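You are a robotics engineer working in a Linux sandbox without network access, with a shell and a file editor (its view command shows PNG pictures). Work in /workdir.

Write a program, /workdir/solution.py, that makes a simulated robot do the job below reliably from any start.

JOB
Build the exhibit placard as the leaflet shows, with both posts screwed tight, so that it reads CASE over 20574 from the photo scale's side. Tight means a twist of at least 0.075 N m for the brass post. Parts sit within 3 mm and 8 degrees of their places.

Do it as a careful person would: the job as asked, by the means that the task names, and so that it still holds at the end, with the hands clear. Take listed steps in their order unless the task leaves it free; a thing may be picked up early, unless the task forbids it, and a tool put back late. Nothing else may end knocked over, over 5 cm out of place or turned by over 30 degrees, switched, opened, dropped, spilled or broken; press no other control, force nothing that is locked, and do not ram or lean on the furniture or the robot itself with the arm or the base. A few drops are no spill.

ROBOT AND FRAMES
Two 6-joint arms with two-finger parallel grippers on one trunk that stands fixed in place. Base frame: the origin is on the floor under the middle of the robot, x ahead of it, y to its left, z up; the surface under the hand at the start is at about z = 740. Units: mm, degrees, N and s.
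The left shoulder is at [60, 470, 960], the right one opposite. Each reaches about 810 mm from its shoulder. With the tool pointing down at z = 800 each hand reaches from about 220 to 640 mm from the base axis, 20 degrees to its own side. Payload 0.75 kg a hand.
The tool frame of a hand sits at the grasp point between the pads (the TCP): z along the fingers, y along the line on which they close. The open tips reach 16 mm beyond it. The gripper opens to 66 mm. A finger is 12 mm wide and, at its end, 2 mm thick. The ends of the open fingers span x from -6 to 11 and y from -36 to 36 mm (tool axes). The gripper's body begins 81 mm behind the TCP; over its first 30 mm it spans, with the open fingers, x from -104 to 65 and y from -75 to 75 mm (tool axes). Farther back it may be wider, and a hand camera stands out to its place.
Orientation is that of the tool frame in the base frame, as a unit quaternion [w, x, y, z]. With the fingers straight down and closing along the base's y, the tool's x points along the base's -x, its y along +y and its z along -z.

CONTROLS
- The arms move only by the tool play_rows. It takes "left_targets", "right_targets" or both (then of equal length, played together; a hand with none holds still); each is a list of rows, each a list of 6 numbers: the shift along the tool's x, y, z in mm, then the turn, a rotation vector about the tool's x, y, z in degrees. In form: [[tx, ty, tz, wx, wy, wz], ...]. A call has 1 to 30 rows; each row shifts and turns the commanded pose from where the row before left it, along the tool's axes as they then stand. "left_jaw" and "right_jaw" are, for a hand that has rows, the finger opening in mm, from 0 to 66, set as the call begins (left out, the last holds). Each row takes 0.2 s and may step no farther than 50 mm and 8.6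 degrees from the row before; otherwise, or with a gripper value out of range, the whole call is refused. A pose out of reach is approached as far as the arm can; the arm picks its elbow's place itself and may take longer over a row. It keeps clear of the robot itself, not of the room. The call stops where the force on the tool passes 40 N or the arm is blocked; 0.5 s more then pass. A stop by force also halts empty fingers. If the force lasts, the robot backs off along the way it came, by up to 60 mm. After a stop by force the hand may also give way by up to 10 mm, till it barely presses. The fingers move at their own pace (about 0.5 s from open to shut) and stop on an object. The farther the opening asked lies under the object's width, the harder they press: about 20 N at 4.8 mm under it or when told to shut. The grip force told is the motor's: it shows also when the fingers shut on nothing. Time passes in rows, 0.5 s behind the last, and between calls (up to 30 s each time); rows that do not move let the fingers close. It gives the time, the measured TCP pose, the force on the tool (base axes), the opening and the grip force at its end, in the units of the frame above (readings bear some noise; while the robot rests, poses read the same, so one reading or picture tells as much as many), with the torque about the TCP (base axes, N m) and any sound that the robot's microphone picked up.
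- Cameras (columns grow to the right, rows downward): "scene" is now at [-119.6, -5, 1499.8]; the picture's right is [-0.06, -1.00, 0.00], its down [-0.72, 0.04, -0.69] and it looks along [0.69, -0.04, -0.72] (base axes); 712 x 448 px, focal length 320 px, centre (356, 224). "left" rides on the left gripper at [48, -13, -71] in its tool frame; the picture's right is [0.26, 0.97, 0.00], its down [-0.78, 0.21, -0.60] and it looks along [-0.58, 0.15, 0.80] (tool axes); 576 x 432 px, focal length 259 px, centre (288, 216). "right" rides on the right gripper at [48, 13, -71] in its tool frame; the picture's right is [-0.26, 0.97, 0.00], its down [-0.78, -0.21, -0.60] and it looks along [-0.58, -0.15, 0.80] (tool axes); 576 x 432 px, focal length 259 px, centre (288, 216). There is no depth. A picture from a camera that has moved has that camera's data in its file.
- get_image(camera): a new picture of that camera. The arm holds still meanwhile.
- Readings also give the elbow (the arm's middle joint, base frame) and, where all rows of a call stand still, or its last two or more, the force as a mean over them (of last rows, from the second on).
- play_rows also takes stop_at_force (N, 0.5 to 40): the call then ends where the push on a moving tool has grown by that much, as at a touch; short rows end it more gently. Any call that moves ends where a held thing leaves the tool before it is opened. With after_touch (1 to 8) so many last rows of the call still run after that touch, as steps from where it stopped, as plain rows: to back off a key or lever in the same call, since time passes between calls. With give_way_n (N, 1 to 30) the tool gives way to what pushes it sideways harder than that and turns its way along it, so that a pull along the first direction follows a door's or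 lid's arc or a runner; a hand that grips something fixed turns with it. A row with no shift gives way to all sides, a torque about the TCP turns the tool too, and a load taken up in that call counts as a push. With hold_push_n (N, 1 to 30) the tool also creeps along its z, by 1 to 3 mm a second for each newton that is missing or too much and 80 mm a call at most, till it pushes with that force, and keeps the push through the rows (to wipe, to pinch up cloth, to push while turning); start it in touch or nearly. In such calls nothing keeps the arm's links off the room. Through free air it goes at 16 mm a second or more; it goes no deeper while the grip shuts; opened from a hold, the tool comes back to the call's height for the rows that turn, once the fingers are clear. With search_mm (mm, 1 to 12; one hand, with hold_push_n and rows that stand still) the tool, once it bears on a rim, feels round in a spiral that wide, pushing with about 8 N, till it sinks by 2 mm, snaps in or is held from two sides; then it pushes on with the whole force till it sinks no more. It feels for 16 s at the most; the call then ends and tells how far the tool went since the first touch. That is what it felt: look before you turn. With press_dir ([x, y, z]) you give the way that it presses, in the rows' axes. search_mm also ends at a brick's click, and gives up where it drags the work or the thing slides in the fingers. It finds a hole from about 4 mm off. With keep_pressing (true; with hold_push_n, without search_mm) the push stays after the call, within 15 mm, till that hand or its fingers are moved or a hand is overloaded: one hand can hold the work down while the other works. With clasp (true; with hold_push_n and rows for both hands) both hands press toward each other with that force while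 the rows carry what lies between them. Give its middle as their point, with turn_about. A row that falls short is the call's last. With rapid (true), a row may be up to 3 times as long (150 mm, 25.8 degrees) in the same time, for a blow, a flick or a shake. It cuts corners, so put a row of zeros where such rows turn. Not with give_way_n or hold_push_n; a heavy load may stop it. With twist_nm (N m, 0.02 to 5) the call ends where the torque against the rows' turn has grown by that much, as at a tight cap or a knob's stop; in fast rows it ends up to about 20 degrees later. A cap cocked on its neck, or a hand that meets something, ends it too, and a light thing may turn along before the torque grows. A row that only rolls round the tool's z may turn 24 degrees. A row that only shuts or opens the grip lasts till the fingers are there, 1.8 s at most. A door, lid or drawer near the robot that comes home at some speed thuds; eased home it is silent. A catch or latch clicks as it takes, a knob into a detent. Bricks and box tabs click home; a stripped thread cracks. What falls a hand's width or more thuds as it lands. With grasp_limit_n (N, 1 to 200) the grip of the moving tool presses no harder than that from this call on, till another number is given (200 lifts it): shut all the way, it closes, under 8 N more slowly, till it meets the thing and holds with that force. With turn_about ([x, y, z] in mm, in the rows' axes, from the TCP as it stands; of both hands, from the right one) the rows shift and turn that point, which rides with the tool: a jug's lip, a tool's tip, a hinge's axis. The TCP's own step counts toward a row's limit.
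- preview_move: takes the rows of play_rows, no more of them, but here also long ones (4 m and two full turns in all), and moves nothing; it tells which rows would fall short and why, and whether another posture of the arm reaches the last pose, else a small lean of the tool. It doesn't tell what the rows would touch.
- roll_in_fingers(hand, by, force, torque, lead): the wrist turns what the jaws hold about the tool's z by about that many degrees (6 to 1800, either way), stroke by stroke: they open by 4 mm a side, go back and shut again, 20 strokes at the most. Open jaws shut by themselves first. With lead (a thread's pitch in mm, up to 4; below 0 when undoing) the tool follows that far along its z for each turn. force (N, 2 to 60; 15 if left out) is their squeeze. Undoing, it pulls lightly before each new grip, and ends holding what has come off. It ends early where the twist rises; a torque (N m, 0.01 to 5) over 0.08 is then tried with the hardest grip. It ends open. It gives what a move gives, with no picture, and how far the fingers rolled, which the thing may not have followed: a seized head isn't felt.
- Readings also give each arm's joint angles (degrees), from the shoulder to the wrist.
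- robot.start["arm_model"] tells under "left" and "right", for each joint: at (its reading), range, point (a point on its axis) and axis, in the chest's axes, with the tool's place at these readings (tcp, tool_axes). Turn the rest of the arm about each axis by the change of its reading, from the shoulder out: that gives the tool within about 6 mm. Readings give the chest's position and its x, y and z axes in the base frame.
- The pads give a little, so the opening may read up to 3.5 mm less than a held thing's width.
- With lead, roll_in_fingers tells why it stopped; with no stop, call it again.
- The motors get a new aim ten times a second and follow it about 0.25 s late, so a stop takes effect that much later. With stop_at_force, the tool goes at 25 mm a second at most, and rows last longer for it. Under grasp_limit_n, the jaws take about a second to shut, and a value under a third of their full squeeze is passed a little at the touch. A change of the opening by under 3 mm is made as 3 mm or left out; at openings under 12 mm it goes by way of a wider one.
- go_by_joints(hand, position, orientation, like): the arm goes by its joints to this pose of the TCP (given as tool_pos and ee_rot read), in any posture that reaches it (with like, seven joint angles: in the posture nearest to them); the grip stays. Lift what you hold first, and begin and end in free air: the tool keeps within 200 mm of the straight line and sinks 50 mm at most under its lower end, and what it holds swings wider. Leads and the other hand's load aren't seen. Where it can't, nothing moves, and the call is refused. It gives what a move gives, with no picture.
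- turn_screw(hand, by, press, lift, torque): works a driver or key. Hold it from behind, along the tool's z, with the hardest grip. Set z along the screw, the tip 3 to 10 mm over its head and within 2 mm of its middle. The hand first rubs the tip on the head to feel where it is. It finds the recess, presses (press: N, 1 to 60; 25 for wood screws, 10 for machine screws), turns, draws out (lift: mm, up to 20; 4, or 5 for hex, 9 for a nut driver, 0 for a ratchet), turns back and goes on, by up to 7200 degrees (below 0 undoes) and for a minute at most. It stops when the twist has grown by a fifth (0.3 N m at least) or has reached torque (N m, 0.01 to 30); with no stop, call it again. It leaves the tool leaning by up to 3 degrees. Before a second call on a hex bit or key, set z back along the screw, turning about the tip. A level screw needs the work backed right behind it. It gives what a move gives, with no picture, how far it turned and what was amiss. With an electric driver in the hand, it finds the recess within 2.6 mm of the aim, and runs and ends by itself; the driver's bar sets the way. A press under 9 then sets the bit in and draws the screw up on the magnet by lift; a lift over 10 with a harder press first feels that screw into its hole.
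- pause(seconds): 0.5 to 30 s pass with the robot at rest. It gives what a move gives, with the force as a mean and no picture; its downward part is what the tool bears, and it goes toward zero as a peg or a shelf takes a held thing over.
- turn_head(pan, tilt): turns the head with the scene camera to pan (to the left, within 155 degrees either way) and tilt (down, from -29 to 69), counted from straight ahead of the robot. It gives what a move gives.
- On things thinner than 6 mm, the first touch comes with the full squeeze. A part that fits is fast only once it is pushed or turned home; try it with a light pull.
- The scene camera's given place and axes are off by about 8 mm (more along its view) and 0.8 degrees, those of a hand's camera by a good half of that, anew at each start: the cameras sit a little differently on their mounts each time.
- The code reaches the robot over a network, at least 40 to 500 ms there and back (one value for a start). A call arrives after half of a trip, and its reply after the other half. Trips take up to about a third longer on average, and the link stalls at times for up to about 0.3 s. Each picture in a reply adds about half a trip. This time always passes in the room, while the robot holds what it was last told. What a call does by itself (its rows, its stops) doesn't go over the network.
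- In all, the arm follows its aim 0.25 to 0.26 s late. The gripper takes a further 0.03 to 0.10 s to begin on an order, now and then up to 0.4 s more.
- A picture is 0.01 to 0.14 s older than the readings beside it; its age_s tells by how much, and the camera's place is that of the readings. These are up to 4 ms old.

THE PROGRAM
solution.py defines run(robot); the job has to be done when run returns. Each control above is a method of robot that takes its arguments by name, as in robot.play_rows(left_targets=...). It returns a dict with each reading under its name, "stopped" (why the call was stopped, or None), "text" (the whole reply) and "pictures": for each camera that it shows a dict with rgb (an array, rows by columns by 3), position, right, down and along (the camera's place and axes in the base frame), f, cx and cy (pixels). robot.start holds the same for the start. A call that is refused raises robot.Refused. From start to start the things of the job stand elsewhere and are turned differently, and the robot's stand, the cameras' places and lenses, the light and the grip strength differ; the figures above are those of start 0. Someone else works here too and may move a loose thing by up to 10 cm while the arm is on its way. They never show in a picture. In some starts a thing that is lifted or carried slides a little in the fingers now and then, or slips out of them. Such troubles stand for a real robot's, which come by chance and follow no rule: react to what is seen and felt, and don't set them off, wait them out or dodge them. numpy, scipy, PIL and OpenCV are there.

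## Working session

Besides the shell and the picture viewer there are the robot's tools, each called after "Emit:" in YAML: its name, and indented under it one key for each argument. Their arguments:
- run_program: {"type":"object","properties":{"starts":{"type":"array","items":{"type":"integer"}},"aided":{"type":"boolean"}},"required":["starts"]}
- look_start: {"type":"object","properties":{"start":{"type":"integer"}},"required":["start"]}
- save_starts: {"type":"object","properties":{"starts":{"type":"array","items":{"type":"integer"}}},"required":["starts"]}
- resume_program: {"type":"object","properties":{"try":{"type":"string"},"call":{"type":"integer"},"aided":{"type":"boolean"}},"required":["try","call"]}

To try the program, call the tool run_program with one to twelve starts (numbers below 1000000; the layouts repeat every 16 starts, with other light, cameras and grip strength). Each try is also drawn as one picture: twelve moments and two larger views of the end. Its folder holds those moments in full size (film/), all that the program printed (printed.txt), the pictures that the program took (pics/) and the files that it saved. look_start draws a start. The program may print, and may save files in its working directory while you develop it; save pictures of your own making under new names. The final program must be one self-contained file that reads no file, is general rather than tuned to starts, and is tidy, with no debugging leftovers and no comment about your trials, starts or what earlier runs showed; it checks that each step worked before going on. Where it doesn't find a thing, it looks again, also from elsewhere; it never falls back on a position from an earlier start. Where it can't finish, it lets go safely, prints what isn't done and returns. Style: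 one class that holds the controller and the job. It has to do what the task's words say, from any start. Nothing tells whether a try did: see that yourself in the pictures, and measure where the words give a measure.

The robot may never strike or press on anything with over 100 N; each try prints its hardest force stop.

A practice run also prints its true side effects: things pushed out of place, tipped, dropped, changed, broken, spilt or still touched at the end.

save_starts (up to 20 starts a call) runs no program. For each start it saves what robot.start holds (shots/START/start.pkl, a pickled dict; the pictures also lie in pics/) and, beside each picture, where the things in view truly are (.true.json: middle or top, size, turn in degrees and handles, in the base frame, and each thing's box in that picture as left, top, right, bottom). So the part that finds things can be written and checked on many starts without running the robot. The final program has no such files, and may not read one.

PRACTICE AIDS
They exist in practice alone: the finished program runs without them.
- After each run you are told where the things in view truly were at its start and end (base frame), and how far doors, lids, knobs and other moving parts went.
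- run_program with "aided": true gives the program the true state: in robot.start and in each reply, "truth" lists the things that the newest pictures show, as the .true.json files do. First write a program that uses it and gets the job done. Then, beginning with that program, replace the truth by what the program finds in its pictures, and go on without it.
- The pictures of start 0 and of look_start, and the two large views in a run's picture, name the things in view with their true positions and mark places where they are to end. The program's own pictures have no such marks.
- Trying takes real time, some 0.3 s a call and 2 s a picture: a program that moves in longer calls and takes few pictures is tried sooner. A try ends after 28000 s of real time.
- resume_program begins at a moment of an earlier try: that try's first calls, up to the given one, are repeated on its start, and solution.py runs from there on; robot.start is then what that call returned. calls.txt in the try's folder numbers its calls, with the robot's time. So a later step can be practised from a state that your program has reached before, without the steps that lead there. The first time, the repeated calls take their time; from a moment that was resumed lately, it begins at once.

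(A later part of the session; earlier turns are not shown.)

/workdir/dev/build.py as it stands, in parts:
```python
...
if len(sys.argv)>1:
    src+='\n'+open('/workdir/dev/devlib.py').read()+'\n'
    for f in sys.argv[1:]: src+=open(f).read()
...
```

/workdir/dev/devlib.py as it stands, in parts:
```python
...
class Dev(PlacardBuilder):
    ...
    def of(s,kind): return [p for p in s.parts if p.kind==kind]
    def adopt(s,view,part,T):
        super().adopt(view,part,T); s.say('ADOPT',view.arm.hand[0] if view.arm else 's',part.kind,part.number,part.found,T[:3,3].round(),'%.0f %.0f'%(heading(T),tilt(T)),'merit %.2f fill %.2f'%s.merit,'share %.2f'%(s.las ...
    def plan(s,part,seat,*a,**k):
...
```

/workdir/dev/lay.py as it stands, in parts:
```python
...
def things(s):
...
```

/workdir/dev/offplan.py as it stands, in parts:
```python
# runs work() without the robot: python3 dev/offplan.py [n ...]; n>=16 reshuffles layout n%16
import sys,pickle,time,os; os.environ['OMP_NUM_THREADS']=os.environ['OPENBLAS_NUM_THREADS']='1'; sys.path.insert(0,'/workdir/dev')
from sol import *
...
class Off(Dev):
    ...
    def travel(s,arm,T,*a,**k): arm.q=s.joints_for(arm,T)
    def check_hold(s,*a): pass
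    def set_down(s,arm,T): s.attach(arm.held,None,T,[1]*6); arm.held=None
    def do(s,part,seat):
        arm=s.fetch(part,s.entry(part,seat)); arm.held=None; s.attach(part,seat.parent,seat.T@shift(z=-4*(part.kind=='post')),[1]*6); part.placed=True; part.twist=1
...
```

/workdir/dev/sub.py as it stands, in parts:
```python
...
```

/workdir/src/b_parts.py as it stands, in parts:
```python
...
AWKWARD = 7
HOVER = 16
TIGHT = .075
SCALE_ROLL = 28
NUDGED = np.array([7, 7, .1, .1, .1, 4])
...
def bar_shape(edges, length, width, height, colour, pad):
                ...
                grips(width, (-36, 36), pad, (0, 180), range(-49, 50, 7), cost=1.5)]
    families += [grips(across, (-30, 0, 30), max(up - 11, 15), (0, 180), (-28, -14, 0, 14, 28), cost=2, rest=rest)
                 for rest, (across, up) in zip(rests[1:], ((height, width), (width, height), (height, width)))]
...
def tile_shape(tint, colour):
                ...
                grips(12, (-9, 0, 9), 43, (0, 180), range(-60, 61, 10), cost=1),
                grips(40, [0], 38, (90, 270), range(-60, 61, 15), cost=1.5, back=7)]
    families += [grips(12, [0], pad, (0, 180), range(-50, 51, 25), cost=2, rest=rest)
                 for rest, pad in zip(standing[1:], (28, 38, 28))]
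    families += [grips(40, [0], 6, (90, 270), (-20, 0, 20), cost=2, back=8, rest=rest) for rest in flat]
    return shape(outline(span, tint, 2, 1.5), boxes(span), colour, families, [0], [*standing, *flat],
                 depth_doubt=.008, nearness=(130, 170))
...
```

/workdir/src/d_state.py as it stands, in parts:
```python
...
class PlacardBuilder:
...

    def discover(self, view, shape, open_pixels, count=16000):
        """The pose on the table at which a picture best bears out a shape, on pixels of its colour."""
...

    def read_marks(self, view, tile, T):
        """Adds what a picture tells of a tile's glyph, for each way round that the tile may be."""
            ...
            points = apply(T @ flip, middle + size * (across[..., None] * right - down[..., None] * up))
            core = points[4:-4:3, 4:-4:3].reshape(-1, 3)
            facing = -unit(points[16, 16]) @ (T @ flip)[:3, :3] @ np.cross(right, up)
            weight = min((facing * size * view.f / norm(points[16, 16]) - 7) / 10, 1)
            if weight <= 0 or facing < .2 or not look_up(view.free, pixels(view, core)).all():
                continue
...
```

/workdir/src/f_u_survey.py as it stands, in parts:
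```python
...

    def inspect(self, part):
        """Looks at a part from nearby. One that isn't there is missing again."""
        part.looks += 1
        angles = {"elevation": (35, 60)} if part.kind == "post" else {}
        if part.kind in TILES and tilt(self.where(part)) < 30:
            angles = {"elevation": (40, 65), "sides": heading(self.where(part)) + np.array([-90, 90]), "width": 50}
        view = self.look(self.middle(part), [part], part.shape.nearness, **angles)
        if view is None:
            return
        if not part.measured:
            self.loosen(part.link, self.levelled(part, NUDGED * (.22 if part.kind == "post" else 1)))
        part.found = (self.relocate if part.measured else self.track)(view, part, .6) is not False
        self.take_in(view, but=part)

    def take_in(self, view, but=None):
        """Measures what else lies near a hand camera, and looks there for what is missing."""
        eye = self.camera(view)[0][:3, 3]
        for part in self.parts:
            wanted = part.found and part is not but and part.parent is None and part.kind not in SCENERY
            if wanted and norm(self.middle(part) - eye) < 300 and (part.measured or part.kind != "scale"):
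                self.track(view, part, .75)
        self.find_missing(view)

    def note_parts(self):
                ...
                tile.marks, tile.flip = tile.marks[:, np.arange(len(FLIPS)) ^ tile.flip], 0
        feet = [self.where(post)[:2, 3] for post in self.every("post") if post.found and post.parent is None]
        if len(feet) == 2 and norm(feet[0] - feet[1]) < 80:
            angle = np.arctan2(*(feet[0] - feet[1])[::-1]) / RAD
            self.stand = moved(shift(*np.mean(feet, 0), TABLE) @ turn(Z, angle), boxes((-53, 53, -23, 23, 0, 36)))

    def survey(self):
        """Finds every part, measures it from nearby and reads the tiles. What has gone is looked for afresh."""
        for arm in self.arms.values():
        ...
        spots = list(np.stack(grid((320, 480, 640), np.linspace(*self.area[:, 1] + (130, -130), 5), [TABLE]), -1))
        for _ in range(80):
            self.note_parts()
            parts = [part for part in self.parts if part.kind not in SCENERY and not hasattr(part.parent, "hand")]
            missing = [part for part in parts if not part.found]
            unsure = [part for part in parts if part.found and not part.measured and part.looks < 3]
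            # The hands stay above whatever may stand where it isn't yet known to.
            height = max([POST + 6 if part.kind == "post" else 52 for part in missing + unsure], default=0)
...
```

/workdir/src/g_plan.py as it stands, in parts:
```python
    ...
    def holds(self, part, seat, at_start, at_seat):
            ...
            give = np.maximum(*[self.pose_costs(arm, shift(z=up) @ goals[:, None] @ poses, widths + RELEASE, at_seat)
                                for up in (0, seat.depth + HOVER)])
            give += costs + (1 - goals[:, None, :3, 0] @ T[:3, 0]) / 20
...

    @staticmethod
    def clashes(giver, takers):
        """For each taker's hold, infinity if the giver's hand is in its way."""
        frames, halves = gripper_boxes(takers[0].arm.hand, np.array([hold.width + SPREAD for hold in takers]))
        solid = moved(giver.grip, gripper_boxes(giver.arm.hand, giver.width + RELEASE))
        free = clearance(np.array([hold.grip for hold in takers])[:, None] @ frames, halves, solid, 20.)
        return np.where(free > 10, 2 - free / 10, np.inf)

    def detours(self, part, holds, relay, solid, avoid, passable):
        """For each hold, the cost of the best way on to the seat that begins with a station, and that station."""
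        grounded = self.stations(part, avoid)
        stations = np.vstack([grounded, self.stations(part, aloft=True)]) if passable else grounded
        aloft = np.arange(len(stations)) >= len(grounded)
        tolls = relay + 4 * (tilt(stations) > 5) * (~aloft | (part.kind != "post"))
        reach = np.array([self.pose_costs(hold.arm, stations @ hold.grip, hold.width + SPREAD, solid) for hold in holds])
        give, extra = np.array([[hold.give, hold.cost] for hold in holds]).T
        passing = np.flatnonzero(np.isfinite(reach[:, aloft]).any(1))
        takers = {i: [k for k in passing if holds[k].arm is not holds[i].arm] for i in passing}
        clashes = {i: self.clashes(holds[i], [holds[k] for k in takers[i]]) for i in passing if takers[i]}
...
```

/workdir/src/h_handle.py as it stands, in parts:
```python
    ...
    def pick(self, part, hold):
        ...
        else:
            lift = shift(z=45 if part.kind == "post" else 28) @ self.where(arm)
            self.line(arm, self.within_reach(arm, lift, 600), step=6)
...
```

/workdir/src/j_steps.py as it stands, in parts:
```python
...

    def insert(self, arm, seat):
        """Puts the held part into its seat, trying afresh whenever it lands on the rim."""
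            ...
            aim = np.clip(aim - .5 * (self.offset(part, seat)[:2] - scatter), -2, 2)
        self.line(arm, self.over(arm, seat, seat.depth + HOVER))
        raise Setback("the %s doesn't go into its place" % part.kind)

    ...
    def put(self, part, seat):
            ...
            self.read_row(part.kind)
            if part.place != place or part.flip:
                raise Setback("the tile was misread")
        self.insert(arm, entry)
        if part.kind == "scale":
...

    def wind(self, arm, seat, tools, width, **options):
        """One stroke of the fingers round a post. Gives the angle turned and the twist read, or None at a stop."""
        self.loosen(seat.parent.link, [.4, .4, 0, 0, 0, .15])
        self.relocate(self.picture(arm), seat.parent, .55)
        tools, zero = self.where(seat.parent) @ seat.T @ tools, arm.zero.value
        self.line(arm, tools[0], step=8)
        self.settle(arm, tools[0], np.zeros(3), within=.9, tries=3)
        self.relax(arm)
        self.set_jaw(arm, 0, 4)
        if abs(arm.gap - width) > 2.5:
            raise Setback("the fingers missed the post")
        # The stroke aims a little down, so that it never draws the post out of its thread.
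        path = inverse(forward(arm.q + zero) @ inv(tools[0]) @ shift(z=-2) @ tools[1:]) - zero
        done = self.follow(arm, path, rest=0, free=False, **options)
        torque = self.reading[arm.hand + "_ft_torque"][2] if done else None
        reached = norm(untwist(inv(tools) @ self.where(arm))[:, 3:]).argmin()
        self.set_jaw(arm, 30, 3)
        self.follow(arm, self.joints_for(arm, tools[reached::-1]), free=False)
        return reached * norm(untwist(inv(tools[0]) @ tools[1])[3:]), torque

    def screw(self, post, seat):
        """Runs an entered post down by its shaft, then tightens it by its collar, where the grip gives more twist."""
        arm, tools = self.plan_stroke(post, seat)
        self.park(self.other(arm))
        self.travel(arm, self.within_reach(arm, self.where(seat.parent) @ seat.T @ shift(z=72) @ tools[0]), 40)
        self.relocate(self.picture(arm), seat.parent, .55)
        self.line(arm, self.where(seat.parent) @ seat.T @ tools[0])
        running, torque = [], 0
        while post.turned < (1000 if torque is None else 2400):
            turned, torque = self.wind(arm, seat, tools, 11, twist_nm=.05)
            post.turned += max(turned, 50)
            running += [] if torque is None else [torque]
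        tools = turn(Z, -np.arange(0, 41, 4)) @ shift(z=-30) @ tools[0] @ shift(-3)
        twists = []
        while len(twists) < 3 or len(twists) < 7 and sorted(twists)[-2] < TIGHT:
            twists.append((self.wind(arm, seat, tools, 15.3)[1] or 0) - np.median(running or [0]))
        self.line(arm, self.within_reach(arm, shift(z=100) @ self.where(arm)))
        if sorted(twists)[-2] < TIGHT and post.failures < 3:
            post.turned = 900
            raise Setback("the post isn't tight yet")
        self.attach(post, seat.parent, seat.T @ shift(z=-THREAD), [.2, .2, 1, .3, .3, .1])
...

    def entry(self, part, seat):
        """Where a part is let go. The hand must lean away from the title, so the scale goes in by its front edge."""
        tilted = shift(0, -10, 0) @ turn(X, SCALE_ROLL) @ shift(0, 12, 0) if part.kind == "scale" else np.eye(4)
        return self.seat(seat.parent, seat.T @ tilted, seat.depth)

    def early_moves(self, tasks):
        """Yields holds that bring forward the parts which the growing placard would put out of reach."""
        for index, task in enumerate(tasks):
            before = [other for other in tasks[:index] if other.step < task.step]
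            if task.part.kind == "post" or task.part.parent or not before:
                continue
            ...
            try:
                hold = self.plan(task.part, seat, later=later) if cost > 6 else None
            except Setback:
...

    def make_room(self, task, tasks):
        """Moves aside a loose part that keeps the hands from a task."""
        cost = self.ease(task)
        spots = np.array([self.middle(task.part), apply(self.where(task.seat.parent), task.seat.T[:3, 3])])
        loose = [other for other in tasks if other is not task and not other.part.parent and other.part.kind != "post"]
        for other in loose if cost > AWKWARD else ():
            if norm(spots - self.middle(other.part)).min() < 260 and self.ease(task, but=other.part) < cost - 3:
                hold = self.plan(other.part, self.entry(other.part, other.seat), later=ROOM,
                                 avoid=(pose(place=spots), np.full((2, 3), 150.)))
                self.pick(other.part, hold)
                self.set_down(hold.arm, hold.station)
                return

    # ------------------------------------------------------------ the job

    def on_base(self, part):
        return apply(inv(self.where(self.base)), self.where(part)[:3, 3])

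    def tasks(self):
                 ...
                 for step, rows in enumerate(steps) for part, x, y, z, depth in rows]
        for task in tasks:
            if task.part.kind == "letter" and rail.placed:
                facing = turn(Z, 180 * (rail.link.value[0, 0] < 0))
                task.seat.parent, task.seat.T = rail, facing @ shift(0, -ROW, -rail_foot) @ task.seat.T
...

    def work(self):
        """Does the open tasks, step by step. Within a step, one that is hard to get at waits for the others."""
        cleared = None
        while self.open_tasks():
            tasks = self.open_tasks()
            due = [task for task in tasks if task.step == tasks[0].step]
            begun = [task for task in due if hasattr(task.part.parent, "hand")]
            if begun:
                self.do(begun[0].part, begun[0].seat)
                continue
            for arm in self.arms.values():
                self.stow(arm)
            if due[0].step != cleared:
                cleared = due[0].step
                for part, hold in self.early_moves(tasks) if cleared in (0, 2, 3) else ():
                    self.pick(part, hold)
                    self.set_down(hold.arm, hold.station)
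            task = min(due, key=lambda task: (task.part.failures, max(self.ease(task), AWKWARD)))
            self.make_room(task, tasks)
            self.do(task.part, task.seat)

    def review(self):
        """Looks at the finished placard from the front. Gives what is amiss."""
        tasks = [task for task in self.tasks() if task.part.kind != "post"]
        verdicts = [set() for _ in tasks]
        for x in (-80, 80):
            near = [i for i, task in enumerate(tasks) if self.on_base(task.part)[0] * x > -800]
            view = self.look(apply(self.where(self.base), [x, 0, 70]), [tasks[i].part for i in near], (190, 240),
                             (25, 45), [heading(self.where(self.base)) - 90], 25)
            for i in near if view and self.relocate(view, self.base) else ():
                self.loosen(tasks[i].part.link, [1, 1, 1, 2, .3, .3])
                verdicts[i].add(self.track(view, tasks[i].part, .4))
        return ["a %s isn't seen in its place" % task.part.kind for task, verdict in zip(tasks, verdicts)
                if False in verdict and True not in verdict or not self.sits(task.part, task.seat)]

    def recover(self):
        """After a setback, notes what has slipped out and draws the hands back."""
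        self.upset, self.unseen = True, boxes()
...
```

```bash
cd /workdir && cp -r src src_022 && cat > /tmp/p1.py <<'E'
import sys; sys.path.insert(0,'/workdir/dev')
from sub import *
# ---- parts
sub('src/b_parts.py',
('''                grips(40, [0], 38, (90, 270), range(-60, 61, 15), cost=1.5, back=7)]
''','''                grips(40, [0], 38, (90, 270), range(-45, 46, 15), cost=1.5, back=2),
                grips(40, [0], 36, (90, 270), (-62, -55, 55, 62), cost=1.5, back=10)]
'''),
('''    families += [grips(40, [0], 6, (90, 270), (-20, 0, 20), cost=2, back=8, rest=rest) for rest in flat]
''','''    families += [grips(40, (0,), 6, (90, 270), (-20, 0, 20), cost=back / 3 - 1, back=back, rest=rest)
                 for rest in flat for back in (9, 12)]
'''),
('HOVER = 16\n','HOVER = 16\nOVER_TILES = 68\n'))
# ---- state
cut('src/d_state.py','    def discover(','    def read_marks(','''    def discover(self, view, open_pixels, shape, rests, tumbled=False, count=16000):
        """The pose at which a picture best bears out a shape on pixels of its colour, and how well it does.

        The shape lies on the table in one of the rests, or if `tumbled` askew on or against other things.
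        """
        camera, draw = self.camera(view)[0], self.rng
        standing = joined([ROOM] + [moved(self.where(part), part.shape.solid) for part in self.parts
                                    if part.found and part.parent is None and part.kind != "block"])
        frames, halves = shape.solid
        boxed = np.arange(40) % len(frames)
        inner = frames[boxed] @ shift(*(draw.permuted(np.linspace([-.85] * 3, .85, 40), axis=0) * halves[boxed]).T)
        inner, edges, length = inner[:, :3, 3], some_edges(shape.edges, draw), abs(inner[:, 0, 3]).max()

        def colour_merit(poses):
            filled = look_up(open_pixels, pixels(view, apply(inv(camera) @ poses, inner))).mean(1)
            filled *= self.workable(poses[:, :3, 3])
            k = filled > .2
            filled[k] *= ((clearance(poses[k, None] @ frames, halves, standing, 0.) > -6)
                          & ~hidden(camera[:3, 3], apply(poses[k], inner.mean(0)) + 12 * Z, joined([standing, self.kits])))
            return np.minimum(filled / shape.fill, .8 + .2 * filled)

        rays = (np.argwhere(open_pixels)[:, ::-1] - view.centre) / view.f @ camera[:3, :2].T + camera[:3, 2]
        rays /= np.minimum(rays[:, 2:], -.05)
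        rays = rays[self.workable(camera[:3, 3] + rays * (TABLE + 30 - camera[2, 3]))]
        if len(rays) < 12:
            return None, 0
        poses = turn(Z, draw.uniform(0, 360, count)) @ draw.choice(rests, count)
        if tumbled:
            lean = turn(Z, draw.uniform(0, 360, count)) @ turn(X, draw.uniform(0, 1, count) ** 2 * 50)
            poses = shift(z=draw.uniform(0, 1, count) ** 2 * 90) @ lean @ poses
        shown = (poses @ shift(*draw.choice(inner, count).T))[:, :3, 3]
        spots = camera[:3, 3] + draw.choice(rays, count) * (TABLE + shown[:, 2:] - camera[2, 3])
        poses = shift(*(spots - shown).T[:2], TABLE) @ poses
        poses = poses[colour_merit(poses) > .45][:2500, None]
        if not len(poses):
            return None, 0
        rounds = ((9, 1, 100), (7, 1, 50), (7, .7, 30), (5, .5, 16), (5, .4, 8), (3, .25, 4))
        for spread, scatter, kept in [*np.repeat(rounds, 1 + 2 * tumbled, 0), (3, 0, 1)]:
            flat = poses.reshape(-1, 4, 4)
            merit = (edge_support(view, inv(camera) @ flat, edges, int(spread)) * colour_merit(flat)).reshape(len(poses), -1)
            best = poses[np.arange(len(poses)), merit.argmax(1)][np.argsort(-merit.max(1))[:int(kept)], None]
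            size = (len(best), max(12, 400 // int(kept)))
            x, y, spin, slide, near, pitch, roll = draw.normal(size=(7, *size)) * draw.uniform(.1, 1, size) * scatter
            spin = spin * 600 / (norm(halves).max() + 10) + 180 * (draw.random(size) < .15)
            middle = apply(best, inner.mean(0))
            jolt = shift(7 * x, 7 * y) @ turn(Z, spin)
            if tumbled:
                nearer = unit(camera[:3, 3] - middle) * near[..., None] * 15
                jolt = pose(place=nearer) @ jolt @ turn(X, 12 * roll) @ turn(Y, 12 * pitch)
            jolted = pose(place=middle) @ jolt @ pose(place=-middle) @ best
            poses = np.concatenate([best, jolted @ shift(slide * length * .7 * (shape is not BARE_POST))], 1)
        return best[0, 0], merit.max()

    def best_guess(self, view, open_pixels, missing):
        """Where a picture shows one of some like parts, or a pair of them: shape, pose and whether tumbled."""
        kind = missing[0].kind
        usual, loose = (POST_PAIR if kind == "post" and missing[1:] else SHAPES[kind],
                        BARE_POST if kind == "post" else SHAPES[kind])
        ways = [(usual, usual.rests[:1], False), (loose, loose.rests[1:], False), (loose, loose.rests, True)]
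        ways = ways[:1 if not self.upset or len(loose.rests) == 1 else 3 if view.arm else 2]
        poses, merits = zip(*[self.discover(view, open_pixels, *way) for way in ways])
        best = np.argmax(np.array(merits) - [0, .03, .09][:len(ways)])
        self.merit = merits
        return ways[best][0], poses[best] if merits[best] > .45 else None, ways[best][2]

    def find_missing(self, view):
        """Looks in a picture for the parts whose places aren't known."""
        back = inv(self.camera(view)[0])
        spots = pixels(view, apply(back, np.stack(grid(*np.linspace(*self.area, 40).T, [TABLE]), -1)))
        spots = spots[look_up(view.free, spots)]
        for kind, usual in SHAPES.items() if len(spots) > 20 else ():
            missing = [part for part in self.every(kind) if not part.found]
            if not missing or view.arm and kind in SCENERY:
                continue
            alike = [moved(self.where(other), other.shape.solid) for other in self.parts
                     if other.found and other.shape.edges[0, 12] == usual.edges[0, 12]]
            taken = joined(alike + [self.arm_solid(arm) for arm in self.arms.values() if arm is not view.arm])
            open_pixels = coloured(view, usual.colour, np.median(look_up(view.image, spots), 0))
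            open_pixels &= view.free & ~shadow(view, moved(back, taken))
            for _ in range(len(missing) + 2):
                shape, T, tumbled = self.best_guess(view, open_pixels, missing)
                if T is None:
                    break
                for part, x in zip(missing, (-PAIR, PAIR) if shape is POST_PAIR else [0]):
                    part.shape = usual if shape is POST_PAIR else shape
                    self.adopt(view, part, T @ shift(x), tumbled)
                missing = [part for part in missing if not part.found]
                if not missing:
                    break
                open_pixels &= ~shadow(view, moved(back @ T, shape.solid))

    def adopt(self, view, part, T, tumbled):
        """Takes a discovered pose as a part's, if the part's edges fit there."""
        block, eye = self.every("block")[0], self.camera(view)[0][:3, 3]
        on_block = block.found and (abs(apply(inv(self.where(block)), T[:3, 3])[:2]) < (85, 75)).all()
        if part.kind in TILES and on_block and not tumbled:
            T = shift(*(eye - T[:3, 3]) * (7 if tilt(T) < 30 else 16) / (eye[2] - T[2, 3])) @ T
        lean = 20 if tumbled else 2 if part.kind == "post" else .1
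        height = 20 if tumbled else 1.5 if on_block else .2
        part.measured, part.marks, part.looks, part.astray = False, 0, int(bool(view.arm)), self.upset
        self.stand_at(part, T, [30, 30, height, lean, lean, 15])
        sight = np.r_[apply(inv(T), eye), 0, 0, 0] * .05
        within = self.levelled(part, [4, 4, 2, 1, 1, 4]) + tumbled * (np.outer(sight, sight) + 12 * np.eye(6))
        part.found = bool(self.track(view, part, .7 if view.arm else .5, within=within))
        if part is self.base and part.found and not self.upset:
            self.kits, self.area = moved(shift(y=T[1, 3]), KITS), WORK_AREA + [0, T[1, 3]]

    def weigh_bar(self, view, bar):
        """Adds what a picture tells of which way up a bar lies, and rights its frame."""
        centre = bar.shape.solid[0][0]
        flip, T = centre @ turn(X, 180) @ inv(centre), inv(self.camera(view)[0]) @ self.where(bar)
        fits = [fit_edges(view, way, bar.shape.edges, np.eye(6), np.zeros(6), (3, 2)) for way in (T, T @ flip)]
        if all(fits):
            bar.marks += np.subtract(*[2 * fit.count - len(fit.agrees) for fit in fits])
        if bar.marks < 0:
            self.reframe(bar, flip)
            bar.marks = -bar.marks

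''')
sub('src/d_state.py',
('''            core = points[4:-4:3, 4:-4:3].reshape(-1, 3)
            facing = -unit(points[16, 16]) @ (T @ flip)[:3, :3] @ np.cross(right, up)
            weight = min((facing * size * view.f / norm(points[16, 16]) - 7) / 10, 1)
''','''            core, sight = points[5:27:3, 5:27:3].reshape(-1, 3), apply(T @ flip, middle)
            facing = -unit(sight) @ (T @ flip)[:3, :3] @ np.cross(right, up)
            weight = min((facing * size * view.f / norm(sight) - 7) / 10, 1)
'''))
# ---- survey
cut('src/f_u_survey.py','    def inspect(','    def take_in(','''    def inspect(self, part):
        """Looks at a part from nearby, and at one that has been astray from both sides. One that isn't there is missing."""
        T, rough = self.where(part), part.astray and not part.measured and not part.looks
        facing = T[:3, 1] if tilt(T) < 45 or tilt(T) > 135 else T[:3, 2]
        sides = np.arctan2(facing[1], facing[0]) / RAD + np.array([0, 180])
        if part.kind == "post":
            angles = {"elevation": (35, 60)}
        elif part.astray and not rough:
            angles = {"elevation": (28, 50), "sides": sides[[part.looks % 2]], "width": 40}
        else:
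            angles = {"elevation": (40, 65), "sides": sides, "width": 50} if part.kind in TILES else {}
        part.looks += 1
        view = self.look(self.middle(part), [part], np.add(part.shape.nearness, 50 * rough), **angles)
        if view is None:
            return
        if not part.measured:
            self.loosen(part.link, self.levelled(part, NUDGED * (.22 if part.kind == "post" and not part.astray else 1)))
        part.found = not rough and (self.relocate if part.measured else self.track)(view, part, .6) is not False
        if part.found and part.astray and part.kind in BARS:
            self.weigh_bar(view, part)
        self.take_in(view, but=part)

''')
sub('src/f_u_survey.py',
('''        feet = [self.where(post)[:2, 3] for post in self.every("post") if post.found and post.parent is None]
''','''        feet = [self.where(post)[:2, 3] for post in self.every("post") if post.found and post.shape is not BARE_POST]
'''),
('''boxes((-53, 53, -23, 23, 0, 36)))
''','''boxes((-53, 53, -23, 23, 0, 36)))
        elif feet and not (norm(self.stand[0][:, :2, 3] - feet[0]) < PAIR + 5).any():
            self.stand = moved(shift(*feet[0], TABLE), boxes((-70, 70, -70, 70, 0, 36)))
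'''),
('''            unsure = [part for part in parts if part.found and not part.measured and part.looks < 3]
''','''            unsure = [part for part in parts if part.found and part.looks < 3 + part.astray
                      and (not part.measured or part.astray and not part.parent)]
'''),
('''        for _ in range(80):
''','''        spots += [np.r_[self.middle(part)[:2], TABLE] + aside for part in self.parts if self.upset and not part.found
                  for aside in (0, 25 * Y)]
        for _ in range(80):
'''))
# ---- plan, handling
sub('src/g_plan.py',('for up in (0, seat.depth + HOVER)])','for up in (0, seat.hover)])'))
sub('src/h_handle.py',('z=45 if part.kind == "post" else 28','z=45 if part.kind == "post" else 60'))
cut('src/j_steps.py','    @staticmethod\n    def seat(','    def insert(','''    @staticmethod
    def seat(parent, T, depth, hover=0):
        """A place on a part. What goes there is brought to the height `hover`, and enters by `depth`."""
        return Record(parent=parent, T=T, depth=depth, hover=max(hover, depth + HOVER), watchers=[])

    def bring(self, arm, seat):
        """Carries the held part to its seat. A bar hides that from the hand, so it halts short for a look."""
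        self.park(self.other(arm))
        if arm.held.kind in BARS:
            self.travel(arm, self.over(arm, seat, seat.hover + 8, (0, -60)))
            self.check_hold(arm, seat)
        self.travel(arm, self.over(arm, seat, seat.hover))
        self.check_hold(arm, seat)
        if arm.held.kind in TILES:
            self.settle(arm, self.over(arm, seat, seat.hover), arm.held.link.value[:3, 3], within=2.5, tries=2)
            self.line(arm, self.over(arm, seat, seat.depth + HOVER), step=6)

''')
sub('src/j_steps.py',
('''        self.line(arm, self.over(arm, seat, seat.depth + HOVER))
        raise''','''        self.line(arm, self.over(arm, seat, seat.hover), step=6)
        raise'''),
('''            if part.place != place or part.flip:
                raise''','''            if part.place != place or part.flip:
                self.stow(arm)
                raise'''),
('''        return self.seat(seat.parent, seat.T @ tilted, seat.depth)''','''        return self.seat(seat.parent, seat.T @ tilted, seat.depth, OVER_TILES * (part.kind in TILES))'''),
('''        for index, task in enumerate(tasks):
            before = [other for other in tasks[:index] if other.step < task.step]
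''','''        for task in tasks:
            before = [other for other in tasks if other.step <= task.step and other is not task]
'''),
('if cost > 6 else None','if cost > 4.5 else None'))
cut('src/j_steps.py','    def wind(','    def entry(','''    def wind(self, arm, seat, tools, width, **options):
        """One stroke round a post of that width, or with open jaws. Gives the angle and the twist, or None at a stop."""
        for _ in range(4):
            self.loosen(seat.parent.link, [.4, .4, 0, 0, 0, .15])
            self.relocate(self.picture(arm), seat.parent, .55)
            poses, zero = self.where(seat.parent) @ seat.T @ tools, arm.zero.value
            self.line(arm, poses[0], step=8)
            if self.settle(arm, poses[0], np.zeros(3), within=.9, tries=3) > 2.5:
                self.settle(arm, poses[0], np.zeros(3), within=2, tries=3)
            self.relax(arm)
            self.set_jaw(arm, 0 if width else 30, 4)
            if not width or abs(arm.gap - width) < 2.5:
                break
            self.set_jaw(arm, 30, 3)
        else:
            raise Setback("the fingers missed the post")
        # The stroke aims a little down, so that it never draws the post out of its thread.
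        path = inverse(forward(arm.q + zero) @ inv(poses[0]) @ shift(z=-2) @ poses[1:]) - zero
        done = self.follow(arm, path, rest=0, free=False, **options)
        torque = self.reading[arm.hand + "_ft_torque"][2] if done else None
        reached = norm(untwist(inv(poses) @ self.where(arm))[:, 3:]).argmin()
        self.set_jaw(arm, 30, 3)
        self.follow(arm, self.joints_for(arm, poses[reached::-1]), free=False)
        return reached * norm(untwist(inv(poses[0]) @ poses[1])[3:]), torque

    def screw(self, post, seat):
        """Runs an entered post down by its shaft, then tightens it by its collar, where the grip gives more twist."""
        arm, shaft = self.plan_stroke(post, seat)
        collar = turn(Z, -np.arange(0, 41, 4)) @ shift(z=-27) @ shaft[0] @ shift(-3)
        self.park(self.other(arm))
        self.travel(arm, self.within_reach(arm, self.where(seat.parent) @ seat.T @ shift(z=72) @ shaft[0]), 40)
        self.relocate(self.picture(arm), seat.parent, .55)
        self.line(arm, self.where(seat.parent) @ seat.T @ shaft[0])
        for more in (0, 360, 720):
            torque = 0
            while post.turned < more + (1350 if torque is None else 2100):
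                turned, torque = self.wind(arm, seat, shaft, 11, twist_nm=.05)
                post.turned += max(turned, 50)
            # A stroke with open jaws tells how much of the twist that is read is the wrist's own friction.
            friction, twists = self.wind(arm, seat, collar, 0)[1] or 0, []
            while len(twists) < 3 or len(twists) < 6 and sorted(twists)[-2] < TIGHT:
                twists.append((self.wind(arm, seat, collar, 15.3)[1] or 0) - friction)
            post.twist = max(post.twist, sorted(twists)[-2], .001)
            if post.twist >= TIGHT:
                break
        self.line(arm, self.within_reach(arm, shift(z=100) @ self.where(arm)))
        self.attach(post, seat.parent, seat.T @ shift(z=-THREAD), [.2, .2, 1, .3, .3, .1])

''')
cut('src/j_steps.py','    def make_room(','    # ------------------------------------------------------------ the job','''    def make_room(self, task, tasks):
        """Moves aside the loose parts that lie on a task's seat or keep the hands from it."""
        seat = self.where(task.seat.parent) @ task.seat.T
        frames, halves = moved(shift(z=np.array([0., 30]))[:, None] @ seat, task.part.shape.solid)
        spots, cost = np.array([self.middle(task.part), seat[:3, 3]]), self.ease(task)
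        for other in tasks:
            if other is task or other.part.parent or other.part.shape is SHAPES["post"]:
                continue
            blocks = clearance(frames, halves, moved(self.where(other.part), other.part.shape.solid)).min() < 1
            near = cost > AWKWARD and norm(spots - self.middle(other.part)).min() < 260
            if blocks or near and self.ease(task, but=other.part) < cost - 3:
                hold = self.plan(other.part, self.entry(other.part, other.seat), later=ROOM,
                                 avoid=(pose(place=spots), np.full((2, 3), 150.)))
                self.pick(other.part, hold)
                self.set_down(hold.arm, hold.station)
                cost = self.ease(task)

''')
cut('src/j_steps.py','    def work(','    def recover(','''    def work(self):
        """Does the open tasks, step by step. Within a step, one that is hard to get at waits for the others."""
        cleared = None
        while self.open_tasks():
            tasks = self.open_tasks()
            due = [task for task in tasks if task.step == tasks[0].step]
            begun = [task for task in due if hasattr(task.part.parent, "hand")]
            if begun:
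                self.do(begun[0].part, begun[0].seat)
                continue
            for arm in self.arms.values():
                self.stow(arm)
            covered = {"rail": "number", "title": "letter"}.get(due[0].part.kind)
            if covered and not due[0].part.failures:
                self.check_row(covered)
            if due[0].step != cleared:
                cleared = due[0].step
                for part, hold in self.early_moves(tasks):
                    self.pick(part, hold)
                    self.set_down(hold.arm, hold.station)
            task = min(due, key=lambda task: (task.part.failures, max(self.ease(task), AWKWARD)))
            self.make_room(task, tasks)
            self.do(task.part, task.seat)

    def review(self, kinds):
        """Looks at the placard from the front. Gives the tasks, for those kinds of part, that don't seem done."""
        parts = [part for part in self.parts if part.kind in kinds]
        verdicts = {id(part): set() for part in parts}
        for x in (-80, 80):
            near = [part for part in parts if self.on_base(part)[0] * x > -800]
            middle = apply(self.where(self.base), [x, 0, np.mean([self.on_base(part)[2] for part in near]) + 25])
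            view = self.look(middle, near, (170, 230), (25, 45), [heading(self.where(self.base)) - 90], 25)
            for part in near if view and self.relocate(view, self.base) else ():
                self.loosen(part.link, [1, 1, 1, 2, 1, .3])
                verdicts[id(part)].add(self.track(view, part, .5))
        return [task for task in self.tasks() if task.part.kind in kinds and (
            verdicts[id(task.part)] - {None} == {False} or not self.sits(task.part, task.seat)
            or task.part.kind in TILES and task.part.flip)]

    def check_row(self, kind):
        """Reads a row of tiles before it is covered. A tile that is wrong there is to be done again."""
        wrong = [task for task in self.review([kind]) if task.part.failures < 4]
        for task in wrong:
            task.part.placed = False
            self.stand_at(task.part, self.where(task.part), [1, 1, 1, 2, 2, 2])
        if wrong:
            raise Setback("the row of %ss doesn't read right" % kind)

''')
sub('src/j_steps.py',('''                amiss = self.review()
''','''                amiss = ["a %s isn't seen in its place" % task.part.kind for task in self.review(TILES + BARS)]
'''))
sub('dev/devlib.py',('''    def adopt(s,view,part,T):
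        super().adopt(view,part,T);''','''    def adopt(s,view,part,T,tumbled):
        super().adopt(view,part,T,tumbled);'''),("""'merit %.2f fill %.2f'%s.merit""","""'TUMBLED' if tumbled else '',np.array(s.merit)"""))
sub('dev/offplan.py',("    def check_hold(s,*a): pass\n","    def check_hold(s,*a): pass\n    def check_row(s,*a): pass\n"))
E
python3 /tmp/p1.py && python3 dev/build.py dev/e12.py && time python3 dev/offplan.py 2>&1 | cut -c1-260
```

```text
0 n> n> l> l> l> cpu 12
1 ?n:L40-55/13(6.3)>?t:L22-21/6(3.5)>p:R11-50/0(2.2)^p:L16-40/0(2.8,0.8)  ?n:L40-55/13(4.9)>n:L12-20/0(0.2,0.7)  n> cpu 15
2 p> n> n> cpu 10
3 n> n> n> n> l> l> cpu 14
4 ?t:L22+14/12(7.0)>p:R11-50/0(2.2)^p:L16-40/0(2.8,0.8)  n> n:L12-60/26(6.1,3.9)  n:L12-0/0(0.0)>n:R12-60/0(3.1,3.9)  l> l> cpu 16
5 p> n> l> cpu 11
6 n> n> n> n> n> l> l> cpu 14
7 ?l:L40-45/0(3.5)>?t:R22-35/6(3.3)>p:R16-50/0(2.3,1.9)  n> n> l> cpu 12
8 ?t:R22-35/12(6.6)>p:R11-50/0(2.2)^p:L16-40/0(2.8,0.8)  ?t:R22-35/12(6.6)>n:L12-10/0(0.1)>n:L12-20/0(0.2,0.2)  ?t:R22+28/12(7.2)>r:L24-0/0(0.7,0.1)  ?t:R22-35/12(6.6)>l:L12-0/0(0.0,0.1)  l> t:R22-35/12(6.6,1.7)  cpu 14
9 ?t:R22-35/12(6.8)>p:R16-40/0(2.0,1.2)  ?t:R22-28/12(8.5)>n:L12-10/0(0.1)>n:R12-40/0(0.8,1.6)  n> n> n> ?t:R22-28/12(8.5)>r:R24-21/0(1.4,0.3)  ?t:R22-35/12(6.8)>l:L12-20/0(0.2,0.3)  l> l> t:R22-35/12(6.8,1.5)  cpu 16
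10 ?l:L40-30/13(3.0)>?t:R22-21/12(7.2)>p:R11-50/0(2.2)^p:L16-40/0(2.8,0.8)  ?t:R22-28/12(6.4)>n:L12-20/0(0.2,0.5)  n> ?t:R22-28/12(6.4)>r:L24-21/0(1.4,0.2)  ?t:R22-28/12(6.4)>l:L12-20/0(0.2,0.2)  t:R22-28/12(6.4)>t:L22-21/0(0.2,0.3)  cpu 19
11 p:R16-50/0(2.3,3.3)  l> cpu 5
12 n> n> n> l> cpu 10
13 n> n> n> n> l> l> cpu 14
14 n> n> n> n> n> l> l> cpu 15
15 n> n> n> n> n> l> l> l> cpu 16
real	1m54.157s
user	3m31.670s
sys	0m1.149s
```

```bash
cd /workdir && python3 dev/lay.py 2>/dev/null | cut -c1-60; cat > /tmp/o1.py <<'E'
import sys; sys.path.insert(0,'/workdir/dev')
import offplan,sol
for h in (28,56,68):
    sol.OVER_TILES=h; b=offplan.setup(4); b.verbose=True; b.work(); print(h,' '.join(x for x in b.out if x[0] in 'nl' or '>n' in x))
E
python3 /tmp/o1.py
```

```text
0 base (445,-22,-96)624/590 holes 550/718 742/497 posts ['(4
1 base (474,52,-87)588/666 holes 509/786 708/585 posts ['(63
2 base (445,65,-91)558/659 holes 487/786 676/565 posts ['(48
3 base (439,-28,-89)625/582 holes 535/702 751/503 posts ['(6
4 base (527,56,-92)624/703 holes 564/825 733/618 posts ['(46
5 base (454,48,-90)577/650 holes 502/775 696/561 posts ['(58
6 base (443,-56,-84)650/563 holes 548/676 781/501 posts ['(4
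7 base (448,-9,-94)616/602 holes 540/728 735/512 posts ['(44
8 base (418,63,-81)542/642 holes 445/760 671/565 posts ['(50
9 base (459,-38,-89)645/588 holes 556/706 770/514 posts ['(5
10 base (496,85,-88)581/705 holes 514/827 696/621 posts ['(5
11 base (436,19,-92)587/616 holes 509/743 707/525 posts ['(5
12 base (438,-40,-89)634/572 holes 542/692 761/495 posts ['(
13 base (432,-36,-87)628/571 holes 531/690 756/497 posts ['(
14 base (429,-71,-91)654/543 holes 562/664 781/466 posts ['(
15 base (459,-105,-95)699/540 holes 615/660 821/465 posts ['
{'post block', 'brass post', 'number tile', 'letter tile', '
28 n:L12-10/0(0.2,2.7)  n:L12-30/13(2.4,1.5)  n:L12-0/0(0.0)>n:L12-40/0(0.8,4.3)  n:L12-60/26(6.1,3.9)  n:L12-0/0(0.0)>n:R12-60/0(3.1,3.9)  l:L12-30/13(2.1,0.9)  l:L12+20/13(2.1,2.2)  l:L12-40/13(2.8,2.0)  l:L12-0/0(0.0)>l:R12+40/0(1.5,1.9) 
56 n:L40-15/0(1.6,1.7)  n:L12-30/13(2.4,1.5)  n:L12-0/0(0.0)>n:L12-40/0(0.8,4.3)  n:L12-60/26(6.1,3.9)  n:L12-0/0(0.0)>n:R12-60/0(3.1,3.9)  l:L12-30/13(2.1,0.9)  l:L12-10/0(0.1)>l:L12-30/0(0.4,0.9)  l:L12-40/13(2.8,2.0)  l:L12-0/0(0.0)>l:R12+40/0(1.5,1.9) 
68 n:L40-15/0(1.6,1.7)  n:L12-30/13(2.4,1.5)  n:L12-0/0(0.0)>n:L12-40/0(0.8,4.3)  n:L12-60/26(6.1,3.9)  n:L12-0/0(0.0)>n:R12-60/0(3.1,3.9)  l:L12-30/13(2.1,0.9)  l:L12-10/0(0.1)>l:L12-30/0(0.4,0.9)  l:L12-40/13(2.8,2.0)  l:L12-0/0(0.0)>l:R12+40/0(1.5,1.9) 
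```

```bash
cd /workdir && cat > dev/offdrop.py <<'E'
# python3 dev/offdrop.py mode n... : at each part's turn, tries planning from a fallen (drop) or shifted (move) pose
import sys,copy; sys.path.insert(0,'/workdir/dev')
from offplan import *
mode=sys.argv[1]
def one(n):
    b=setup(n); rng=np.random.default_rng(n+1000*len(mode)); res=[]; real=Off.do
    def do(part,seat):
        T0,shape0=b.where(part),part.shape; goal=b.where(seat.parent)@seat.T
        if rng.random()<(1 if part.kind not in TILES else .45) and not(mode=='move' and part.kind=='post'):
            part.shape=BARE_POST if part.kind=='post' else shape0
            for _ in range(300):
                if mode=='move': T=shift(*unit(rng.normal(size=2))*rng.uniform(50,100))@T0
                else:
                    u=rng.uniform(0,1); p=T0[:2,3]*u+goal[:2,3]*(1-u)+rng.normal(size=2)*25; R=part.shape.rests; R=R[1:] if part.kind=='post' else R[[1,3,4,4,4,5,5,5]] if part.kind in TILES else R
                    T=shift(*p,TABLE)@turn(Z,rng.uniform(0,360) if part.kind not in BARS else heading(T0)+rng.normal()*15)@R[rng.integers(len(R))]
                    if (abs(apply(inv(b.where(b.base)),(T@part.shape.solid[0][0])[:3,3])[:2])<(150,48)).all() and part.kind not in BARS: T=shift(z=PLATE+2)@T
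                if clearance((T@part.shape.solid[0])[None],part.shape.solid[1],joined([b.part_solids([part]),b.stand,b.kits]))[0]>(10 if mode=='move' else 1) and T[0,3]>220: break
            else: T=None
            if T is not None:
                b.attach(part,None,T,[1]*6); b.txt=''; c=b.middle(part); o=b.on_base(part); states=[(p.parent,p.link.value) for p in b.parts]
                try: b.fetch(part,b.entry(part,seat)); ok=b.txt if b.worst>9 or b.txt.count(':')>4 else None
                except Setback as e: ok='FAIL '+b.txt
                res.append((part.kind,ok and '%s %d at %s on base %s tilt %.0f head %.0f: %s'%(part.kind,n,c.round(),o.round(),tilt(T),heading(T),ok)))
                for a in b.arms.values(): a.held=None
                b.attach(part,None,T0,[1]*6); b.txt=''; b.worst=0
            part.shape=shape0
        real(b,part,seat)
    b.do=do
    try: b.work()
    except Setback as e: res.append(('x','%d work fails %s'%(n,e)))
    return res
if __name__=='__main__':
    import collections; C=collections.Counter(); F=collections.Counter()
    for res in Pool(2).imap(one,list(map(int,sys.argv[2:])) or range(16)):
        for k,t in res:
            C[k]+=1; F[k]+=bool(t and 'FAIL' in t)
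            if t: print(t[:210],flush=True)
    print({k:'%d/%d'%(F[k],C[k]) for k in C})
E
timeout 560 python3 dev/offdrop.py drop 2>&1 | tail -50
```

```text
post 1 at [572. -13. 748.] on base [ 4. 90.  9.] tilt 91 head 97: FAIL 
number 1 at [313. 390. 746.] on base [-339. -119.    6.] tilt 90 head -104: n:L40+90/0(2.7)>90n:L40-62/0(3.6)>n:L12-20/0(0.2,0.7) 
number 1 at [615.  22. 746.] on base [ 60. 127.   6.] tilt 90 head 156: FAIL 
rail 1 at [392.  33. 752.] on base [ 15. -74.  12.] tilt 90 head -85: FAIL 
letter 1 at [559. 187. 746.] on base [-107.  101.    6.] tilt 90 head -154: FAIL 
post 2 at [ 466. -175.  748.] on base [256. -39.   9.] tilt 91 head -167: FAIL 
number 3 at [658. 139. 746.] on base [-187.  215.    6.] tilt 90 head 18: FAIL 
number 3 at [423. -68. 772.] on base [ 65. -17.  32.] tilt 90 head 2: FAIL 
title 3 at [570. -49. 751.] on base [ 22. 149.  11.] tilt 90 head 95: FAIL 
post 4 at [535. -33. 774.] on base [29. 40. 35.] tilt 91 head 62: p:R16-62/0(3.4)>91p:L16-62/0(4.2,3.9) 
post 5 at [ 591. -116.  748.] on base [169.  72.   9.] tilt 91 head -176: FAIL 
post 5 at [ 512. -192.  748.] on base [305.  47.   9.] tilt 91 head -100: p:R16-62/0(5.6,3.9) 
number 5 at [434. 185. 772.] on base [-162.  -24.   32.] tilt 90 head 10: FAIL 
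letter 5 at [387. 128. 760.] on base [-55. -70.  20.] tilt 90 head 83: FAIL 
letter 5 at [427.  81. 772.] on base [-57. -31.  32.] tilt 90 head 9: FAIL 
title 5 at [556.  36. 751.] on base [ 15. 120.  11.] tilt 90 head -100: FAIL 
post 6 at [ 447. -273.  748.] on base [197.  44.   9.] tilt 91 head 23: FAIL 
number 6 at [ 520. -126.  760.] on base [103.  67.  20.] tilt 90 head 90: FAIL 
title 6 at [ 533. -138.  758.] on base [91. 80.  0.] tilt 0 head 88: FAIL 
post 7 at [483.  -3. 774.] on base [ 16. -27.  35.] tilt 91 head -162: p:R16-100/0(2.9)>91p:R16-52/0(4.3,3.9) 
post 7 at [ 469. -205.  748.] on base [170. -26.   9.] tilt 91 head 155: FAIL 
number 7 at [567. 145. 746.] on base [-165.   84.    6.] tilt 90 head 77: FAIL 
post 8 at [462. -78. 774.] on base [81. 36. 35.] tilt 91 head 86: p:R11-50/0(2.7)^p:L16-40/0(2.8,0.8) 
post 8 at [ 495. -158.  748.] on base [259. -18.   9.] tilt 91 head -146: FAIL 
number 8 at [432. 155. 772.] on base [-113.   20.   32.] tilt 90 head -151: n:L40-62/13(4.7)>n:L12-20/0(0.3,0.2) 
number 8 at [350. 264. 746.] on base [-232.  -47.    6.] tilt 90 head -145: FAIL 
rail 8 at [245. -65. 752.] on base [  98. -182.   12.] tilt 90 head -76: r:R18+20/0(4.9)^45r:L24-21/0(3.2,0.2) 
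title 8 at [597. -29. 751.] on base [120. 181.  11.] tilt 90 head -86: FAIL 
post 9 at [482.  85. 774.] on base [-132.   90.   35.] tilt 91 head 10: p:L16-52/0(3.6,3.4) 
post 9 at [ 498. -235.  748.] on base [153.  84.   9.] tilt 91 head 44: FAIL 
number 9 at [646. 337. 746.] on base [-396.  190.    6.] tilt 90 head -171: n:L40+110/26(7.8)>90n:L40-55/0(3.5)>n:L12-60/13(3.8,3.9) 
rail 9 at [ 334. -147.  752.] on base [ 105. -118.   12.] tilt 90 head -81: r:L18-28/0(4.9)^45r:R24-21/0(3.2,0.3) 
title 9 at [540. -32. 758.] on base [-4. 81. 36.] tilt 180 head 91: FAIL 
post 10 at [526. -30. 774.] on base [91. 87. 35.] tilt 91 head 24: p:R16-62/0(3.3)>91p:L16-52/0(4.3,3.4) 
number 10 at [575. 213. 760.] on base [-103.   94.   20.] tilt 90 head 116: FAIL 
rail 10 at [393.   3. 749.] on base [  78. -106.    0.] tilt 0 head -89: r:L24-21/0(1.4,0.2) 
letter 10 at [620. 222. 746.] on base [-135.  104.    6.] tilt 90 head 86: FAIL 
title 10 at [ 666. -143.  751.] on base [237. 144.  11.] tilt 90 head -75: FAIL 
title 11 at [513.  26. 751.] on base [-10.  58.  11.] tilt 90 head 88: FAIL 
post 12 at [ 488. -219.  748.] on base [214.  -9.   9.] tilt 91 head -147: FAIL 
post 12 at [ 452. -265.  748.] on base [236.  75.   9.] tilt 91 head -8: FAIL 
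post 13 at [ 522. -235.  748.] on base [265.  57.   9.] tilt 91 head -107: FAIL 
letter 13 at [623. 157. 746.] on base [-169.  181.    6.] tilt 90 head -53: l:L40+110/26(9.4)>90l:L40-55/0(3.5)>l:R12-10/0(0.0,0.1) 
title 13 at [524. -79. 751.] on base [49. 72. 11.] tilt 90 head -84: FAIL 
number 14 at [584. -81. 746.] on base [ 21. 175.   6.] tilt 90 head 54: FAIL 
rail 14 at [ 356. -123.  749.] on base [ 53. -72.  18.] tilt 180 head -92: FAIL 
title 14 at [ 518. -122.  751.] on base [51. 71. 11.] tilt 90 head -86: FAIL 
post 15 at [ 473. -297.  748.] on base [151.  84.   9.] tilt 91 head 31: FAIL 
number 15 at [526.  71. 760.] on base [-181.   76.   20.] tilt 90 head 176: FAIL 
{'post': '12/32', 'number': '10/41', 'rail': '2/16', 'letter': '4/30', 'title': '10/16', 'scale': '0/16'}
```

```bash
cd /workdir && python3 - <<'E'
import sys; sys.path.insert(0,'/workdir/dev')
from sub import *
sub('src/b_parts.py',('(0, 180), (-28, -14, 0, 14, 28), cost=2, rest=rest)','(0, 180), range(-48, 49, 16), cost=2, rest=rest)'))
E
python3 dev/build.py dev/e12.py && cat dev/disc2.py && timeout 500 python3 dev/disc2.py 2>&1 | tail -22 | cut -c1-200
```

```text
# scene discovery on the parked pictures of runs
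import sys,pickle,time,json,glob; sys.path.insert(0,'/workdir/dev')
from sol import *
from lay import things
class Fake:
    Refused=Exception
    def __init__(s,st,r): s.start=st; s.r=r
    def get_image(s,camera): return s.r
ims=[]; V='-v' in sys.argv
for d in [a for a in sys.argv[1:] if a[0]!='-']:
  for seed in range(1 if V else 3):
    st,log=pickle.load(open(f'/workdir/runs/{d}/log.pkl','rb')); n=[i for i,c in enumerate(log) if c[1].get('camera')=='scene'][0]
    b=Dev(Fake(st,log[n][2])); b.rng=np.random.default_rng(seed); b.reading=log[n-1][2]
    for a in b.arms.values(): b.note_joints(a)
    t0=time.process_time(); v=b.picture(); b.find_missing(v)
    print(d,b.check(things(int(d.split('start')[1])%16)),'cpu %.1f'%(time.process_time()-t0),' '.join('%s%s%s/%s'%(w[2][0],'' if w[4]=='True' else '!',w[-5][1:],w[-1][1:]) for w in [l.split() for _,l in b.robot.notes if l.startswith('ADOPT')]))
    if V:
        im=cv2.resize(log[n][2]['pictures']['scene']['rgb'][110:290,160:540,::-1],None,fx=2.4,fy=2.4,interpolation=cv2.INTER_CUBIC); C=inv(b.camera(v)[0])
        for p in b.parts:
            if p.found:
                _,uv,_,sh=project(v,C@b.where(p),p.shape.edges)
                for u in (uv[sh][::3]-[160,110]+.5)*2.4-.5: cv2.circle(im,tuple(np.round(u*8).astype(int).tolist()),4,(0,255,0),-1,cv2.LINE_AA,3)
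        ims.append(im)
if V: ims+=[0*ims[0]]*(len(ims)%2); cv2.imwrite('/workdir/v/a.png',np.vstack([np.hstack(ims[i:i+2]) for i in range(0,len(ims),2)]))
```

```bash
cd /workdir && (timeout 550 python3 dev/disc2.py 022_start19 022_start20 022_start22 022_start23 2>&1 | cut -c1-70 > /tmp/d1.txt & timeout 550 python3 dev/disc2.py 022_start24 022_start25 022_start26 022_start27 2>&1 | cut -c1-70 >/tmp/d2.txt; wait); cat /tmp/d1.txt /tmp/d2.txt
```

```text
022_start19 [] cpu 6.9 b89/.00 l88/.79 r104/.98 t0/.98 s71/.90 b9/.88 
022_start19 [] cpu 7.2 b89/.00 l90/.79 r7/.98 t9/.98 s10/.90 b9/.88 p6
022_start19 [] cpu 7.0 b89/.00 l91/.80 r103/.98 t90/.98 s71/.90 b89/.8
022_start20 ['no-leaflet', 'BAD-letter8(5,-30)'] cpu 7.1 b90/.99 l!84/
022_start20 ['BAD-letter11(5,-30)'] cpu 7.0 b92/.99 l91/.82 r2/.99 t1/
022_start20 [] cpu 6.9 b90/.99 l90/.82 r88/.99 t88/.00 s72/.89 b89/.81
022_start22 [] cpu 6.8 b85/.98 l86/.82 r96/.96 t77/.99 s81/.94 b1/.90 
022_start22 [] cpu 6.7 b84/.98 l88/.82 r4/.96 t03/.99 s8/.94 b0/.90 p7
022_start22 [] cpu 6.9 b84/.98 l87/.82 r95/.96 t77/.99 s83/.94 b89/.90
022_start23 [] cpu 6.5 b95/.98 l89/.97 r99/.99 t90/.98 s61/.00 b0/.81 
022_start23 [] cpu 6.5 b94/.98 l89/.90 r0/.99 t8/.98 s20/.00 b91/.82 p
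022_start23 [] cpu 6.5 b94/.98 l89/.90 r99/.99 t91/.98 s60/.00 b90/.82
022_start24 [] cpu 6.6 b81/.99 l86/.86 r93/.89 t88/.97 s6/.97 b9/.80 p
022_start24 [] cpu 6.6 b81/.98 l86/.79 r8/.89 t1/.97 s84/.96 b90/.83 p
022_start24 [] cpu 6.4 b82/.98 l86/.79 r93/.89 t89/.97 s84/.96 b90/.84
022_start25 [] cpu 6.6 b88/.00 l96/.52 r79/.97 t7/.98 s83/.99 b90/.83 
022_start25 ['no-leaflet'] cpu 6.9 b88/.00 l!100/.49 r01/.97 t9/.98 s8
022_start25 [] cpu 6.7 b87/.00 l93/.66 r80/.97 t93/.98 s83/.99 b1/.82 
022_start26 [] cpu 6.6 b88/.98 l85/.96 r92/.94 t4/.96 s135/.00 b9/.82 
022_start26 ['BAD-letter11(14,-49)'] cpu 6.8 b89/.97 l87/.96 r8/.94 t3
022_start26 [] cpu 6.7 b89/.98 l88/.96 r92/.94 t88/.96 s136/.00 b0/.80
022_start27 [] cpu 6.4 b92/.85 l90/.87 r91/.00 t96/.00 s130/.99 b8/.85
022_start27 [] cpu 6.5 b92/.85 l90/.85 r9/.00 t3/.00 s1/.99 b90/.85 p0
022_start27 [] cpu 6.5 b93/.85 l88/.86 r91/.00 t97/.00 s130/.99 b8/.85
```

```bash
cd /workdir && sed -i 's/\[110:290,160:540,::-1\]/[60:240,160:540,::-1]/; s/-\[160,110\]/-[160,60]/' dev/disc2.py && python3 dev/disc2.py -v 022_start25 022_start20 | cut -c1-80; python3 -c "
import sys; sys.path.insert(0,'dev')
from lay import things
for s in range(16):
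    T=things(s); print([(t['centre'],t['yaw']) for t in T if t['name']=='leaflet'][:3],[t['centre'][:2] for t in T if t['name']=='placard base'])
" | cut -c1-150
```

```text
022_start25 [] cpu 6.4 b88/.00 l96/.52 r79/.97 t7/.98 s83/.99 b90/.83 p23/.89 p2
022_start20 ['no-leaflet', 'BAD-letter8(5,-30)'] cpu 6.5 b90/.99 l!84/.40 r88/.9
[] [[445.0, -22.0]]
[] [[474.0, 52.0]]
[] [[445.0, 65.0]]
[] [[439.0, -28.0]]
[] [[527.0, 56.0]]
[] [[454.0, 48.0]]
[] [[443.0, -56.0]]
[] [[448.0, -9.0]]
[] [[418.0, 63.0]]
[] [[459.0, -38.0]]
[] [[496.0, 85.0]]
[] [[436.0, 19.0]]
[] [[438.0, -40.0]]
[] [[432.0, -36.0]]
[] [[429.0, -71.0]]
[] [[459.0, -105.0]]
```

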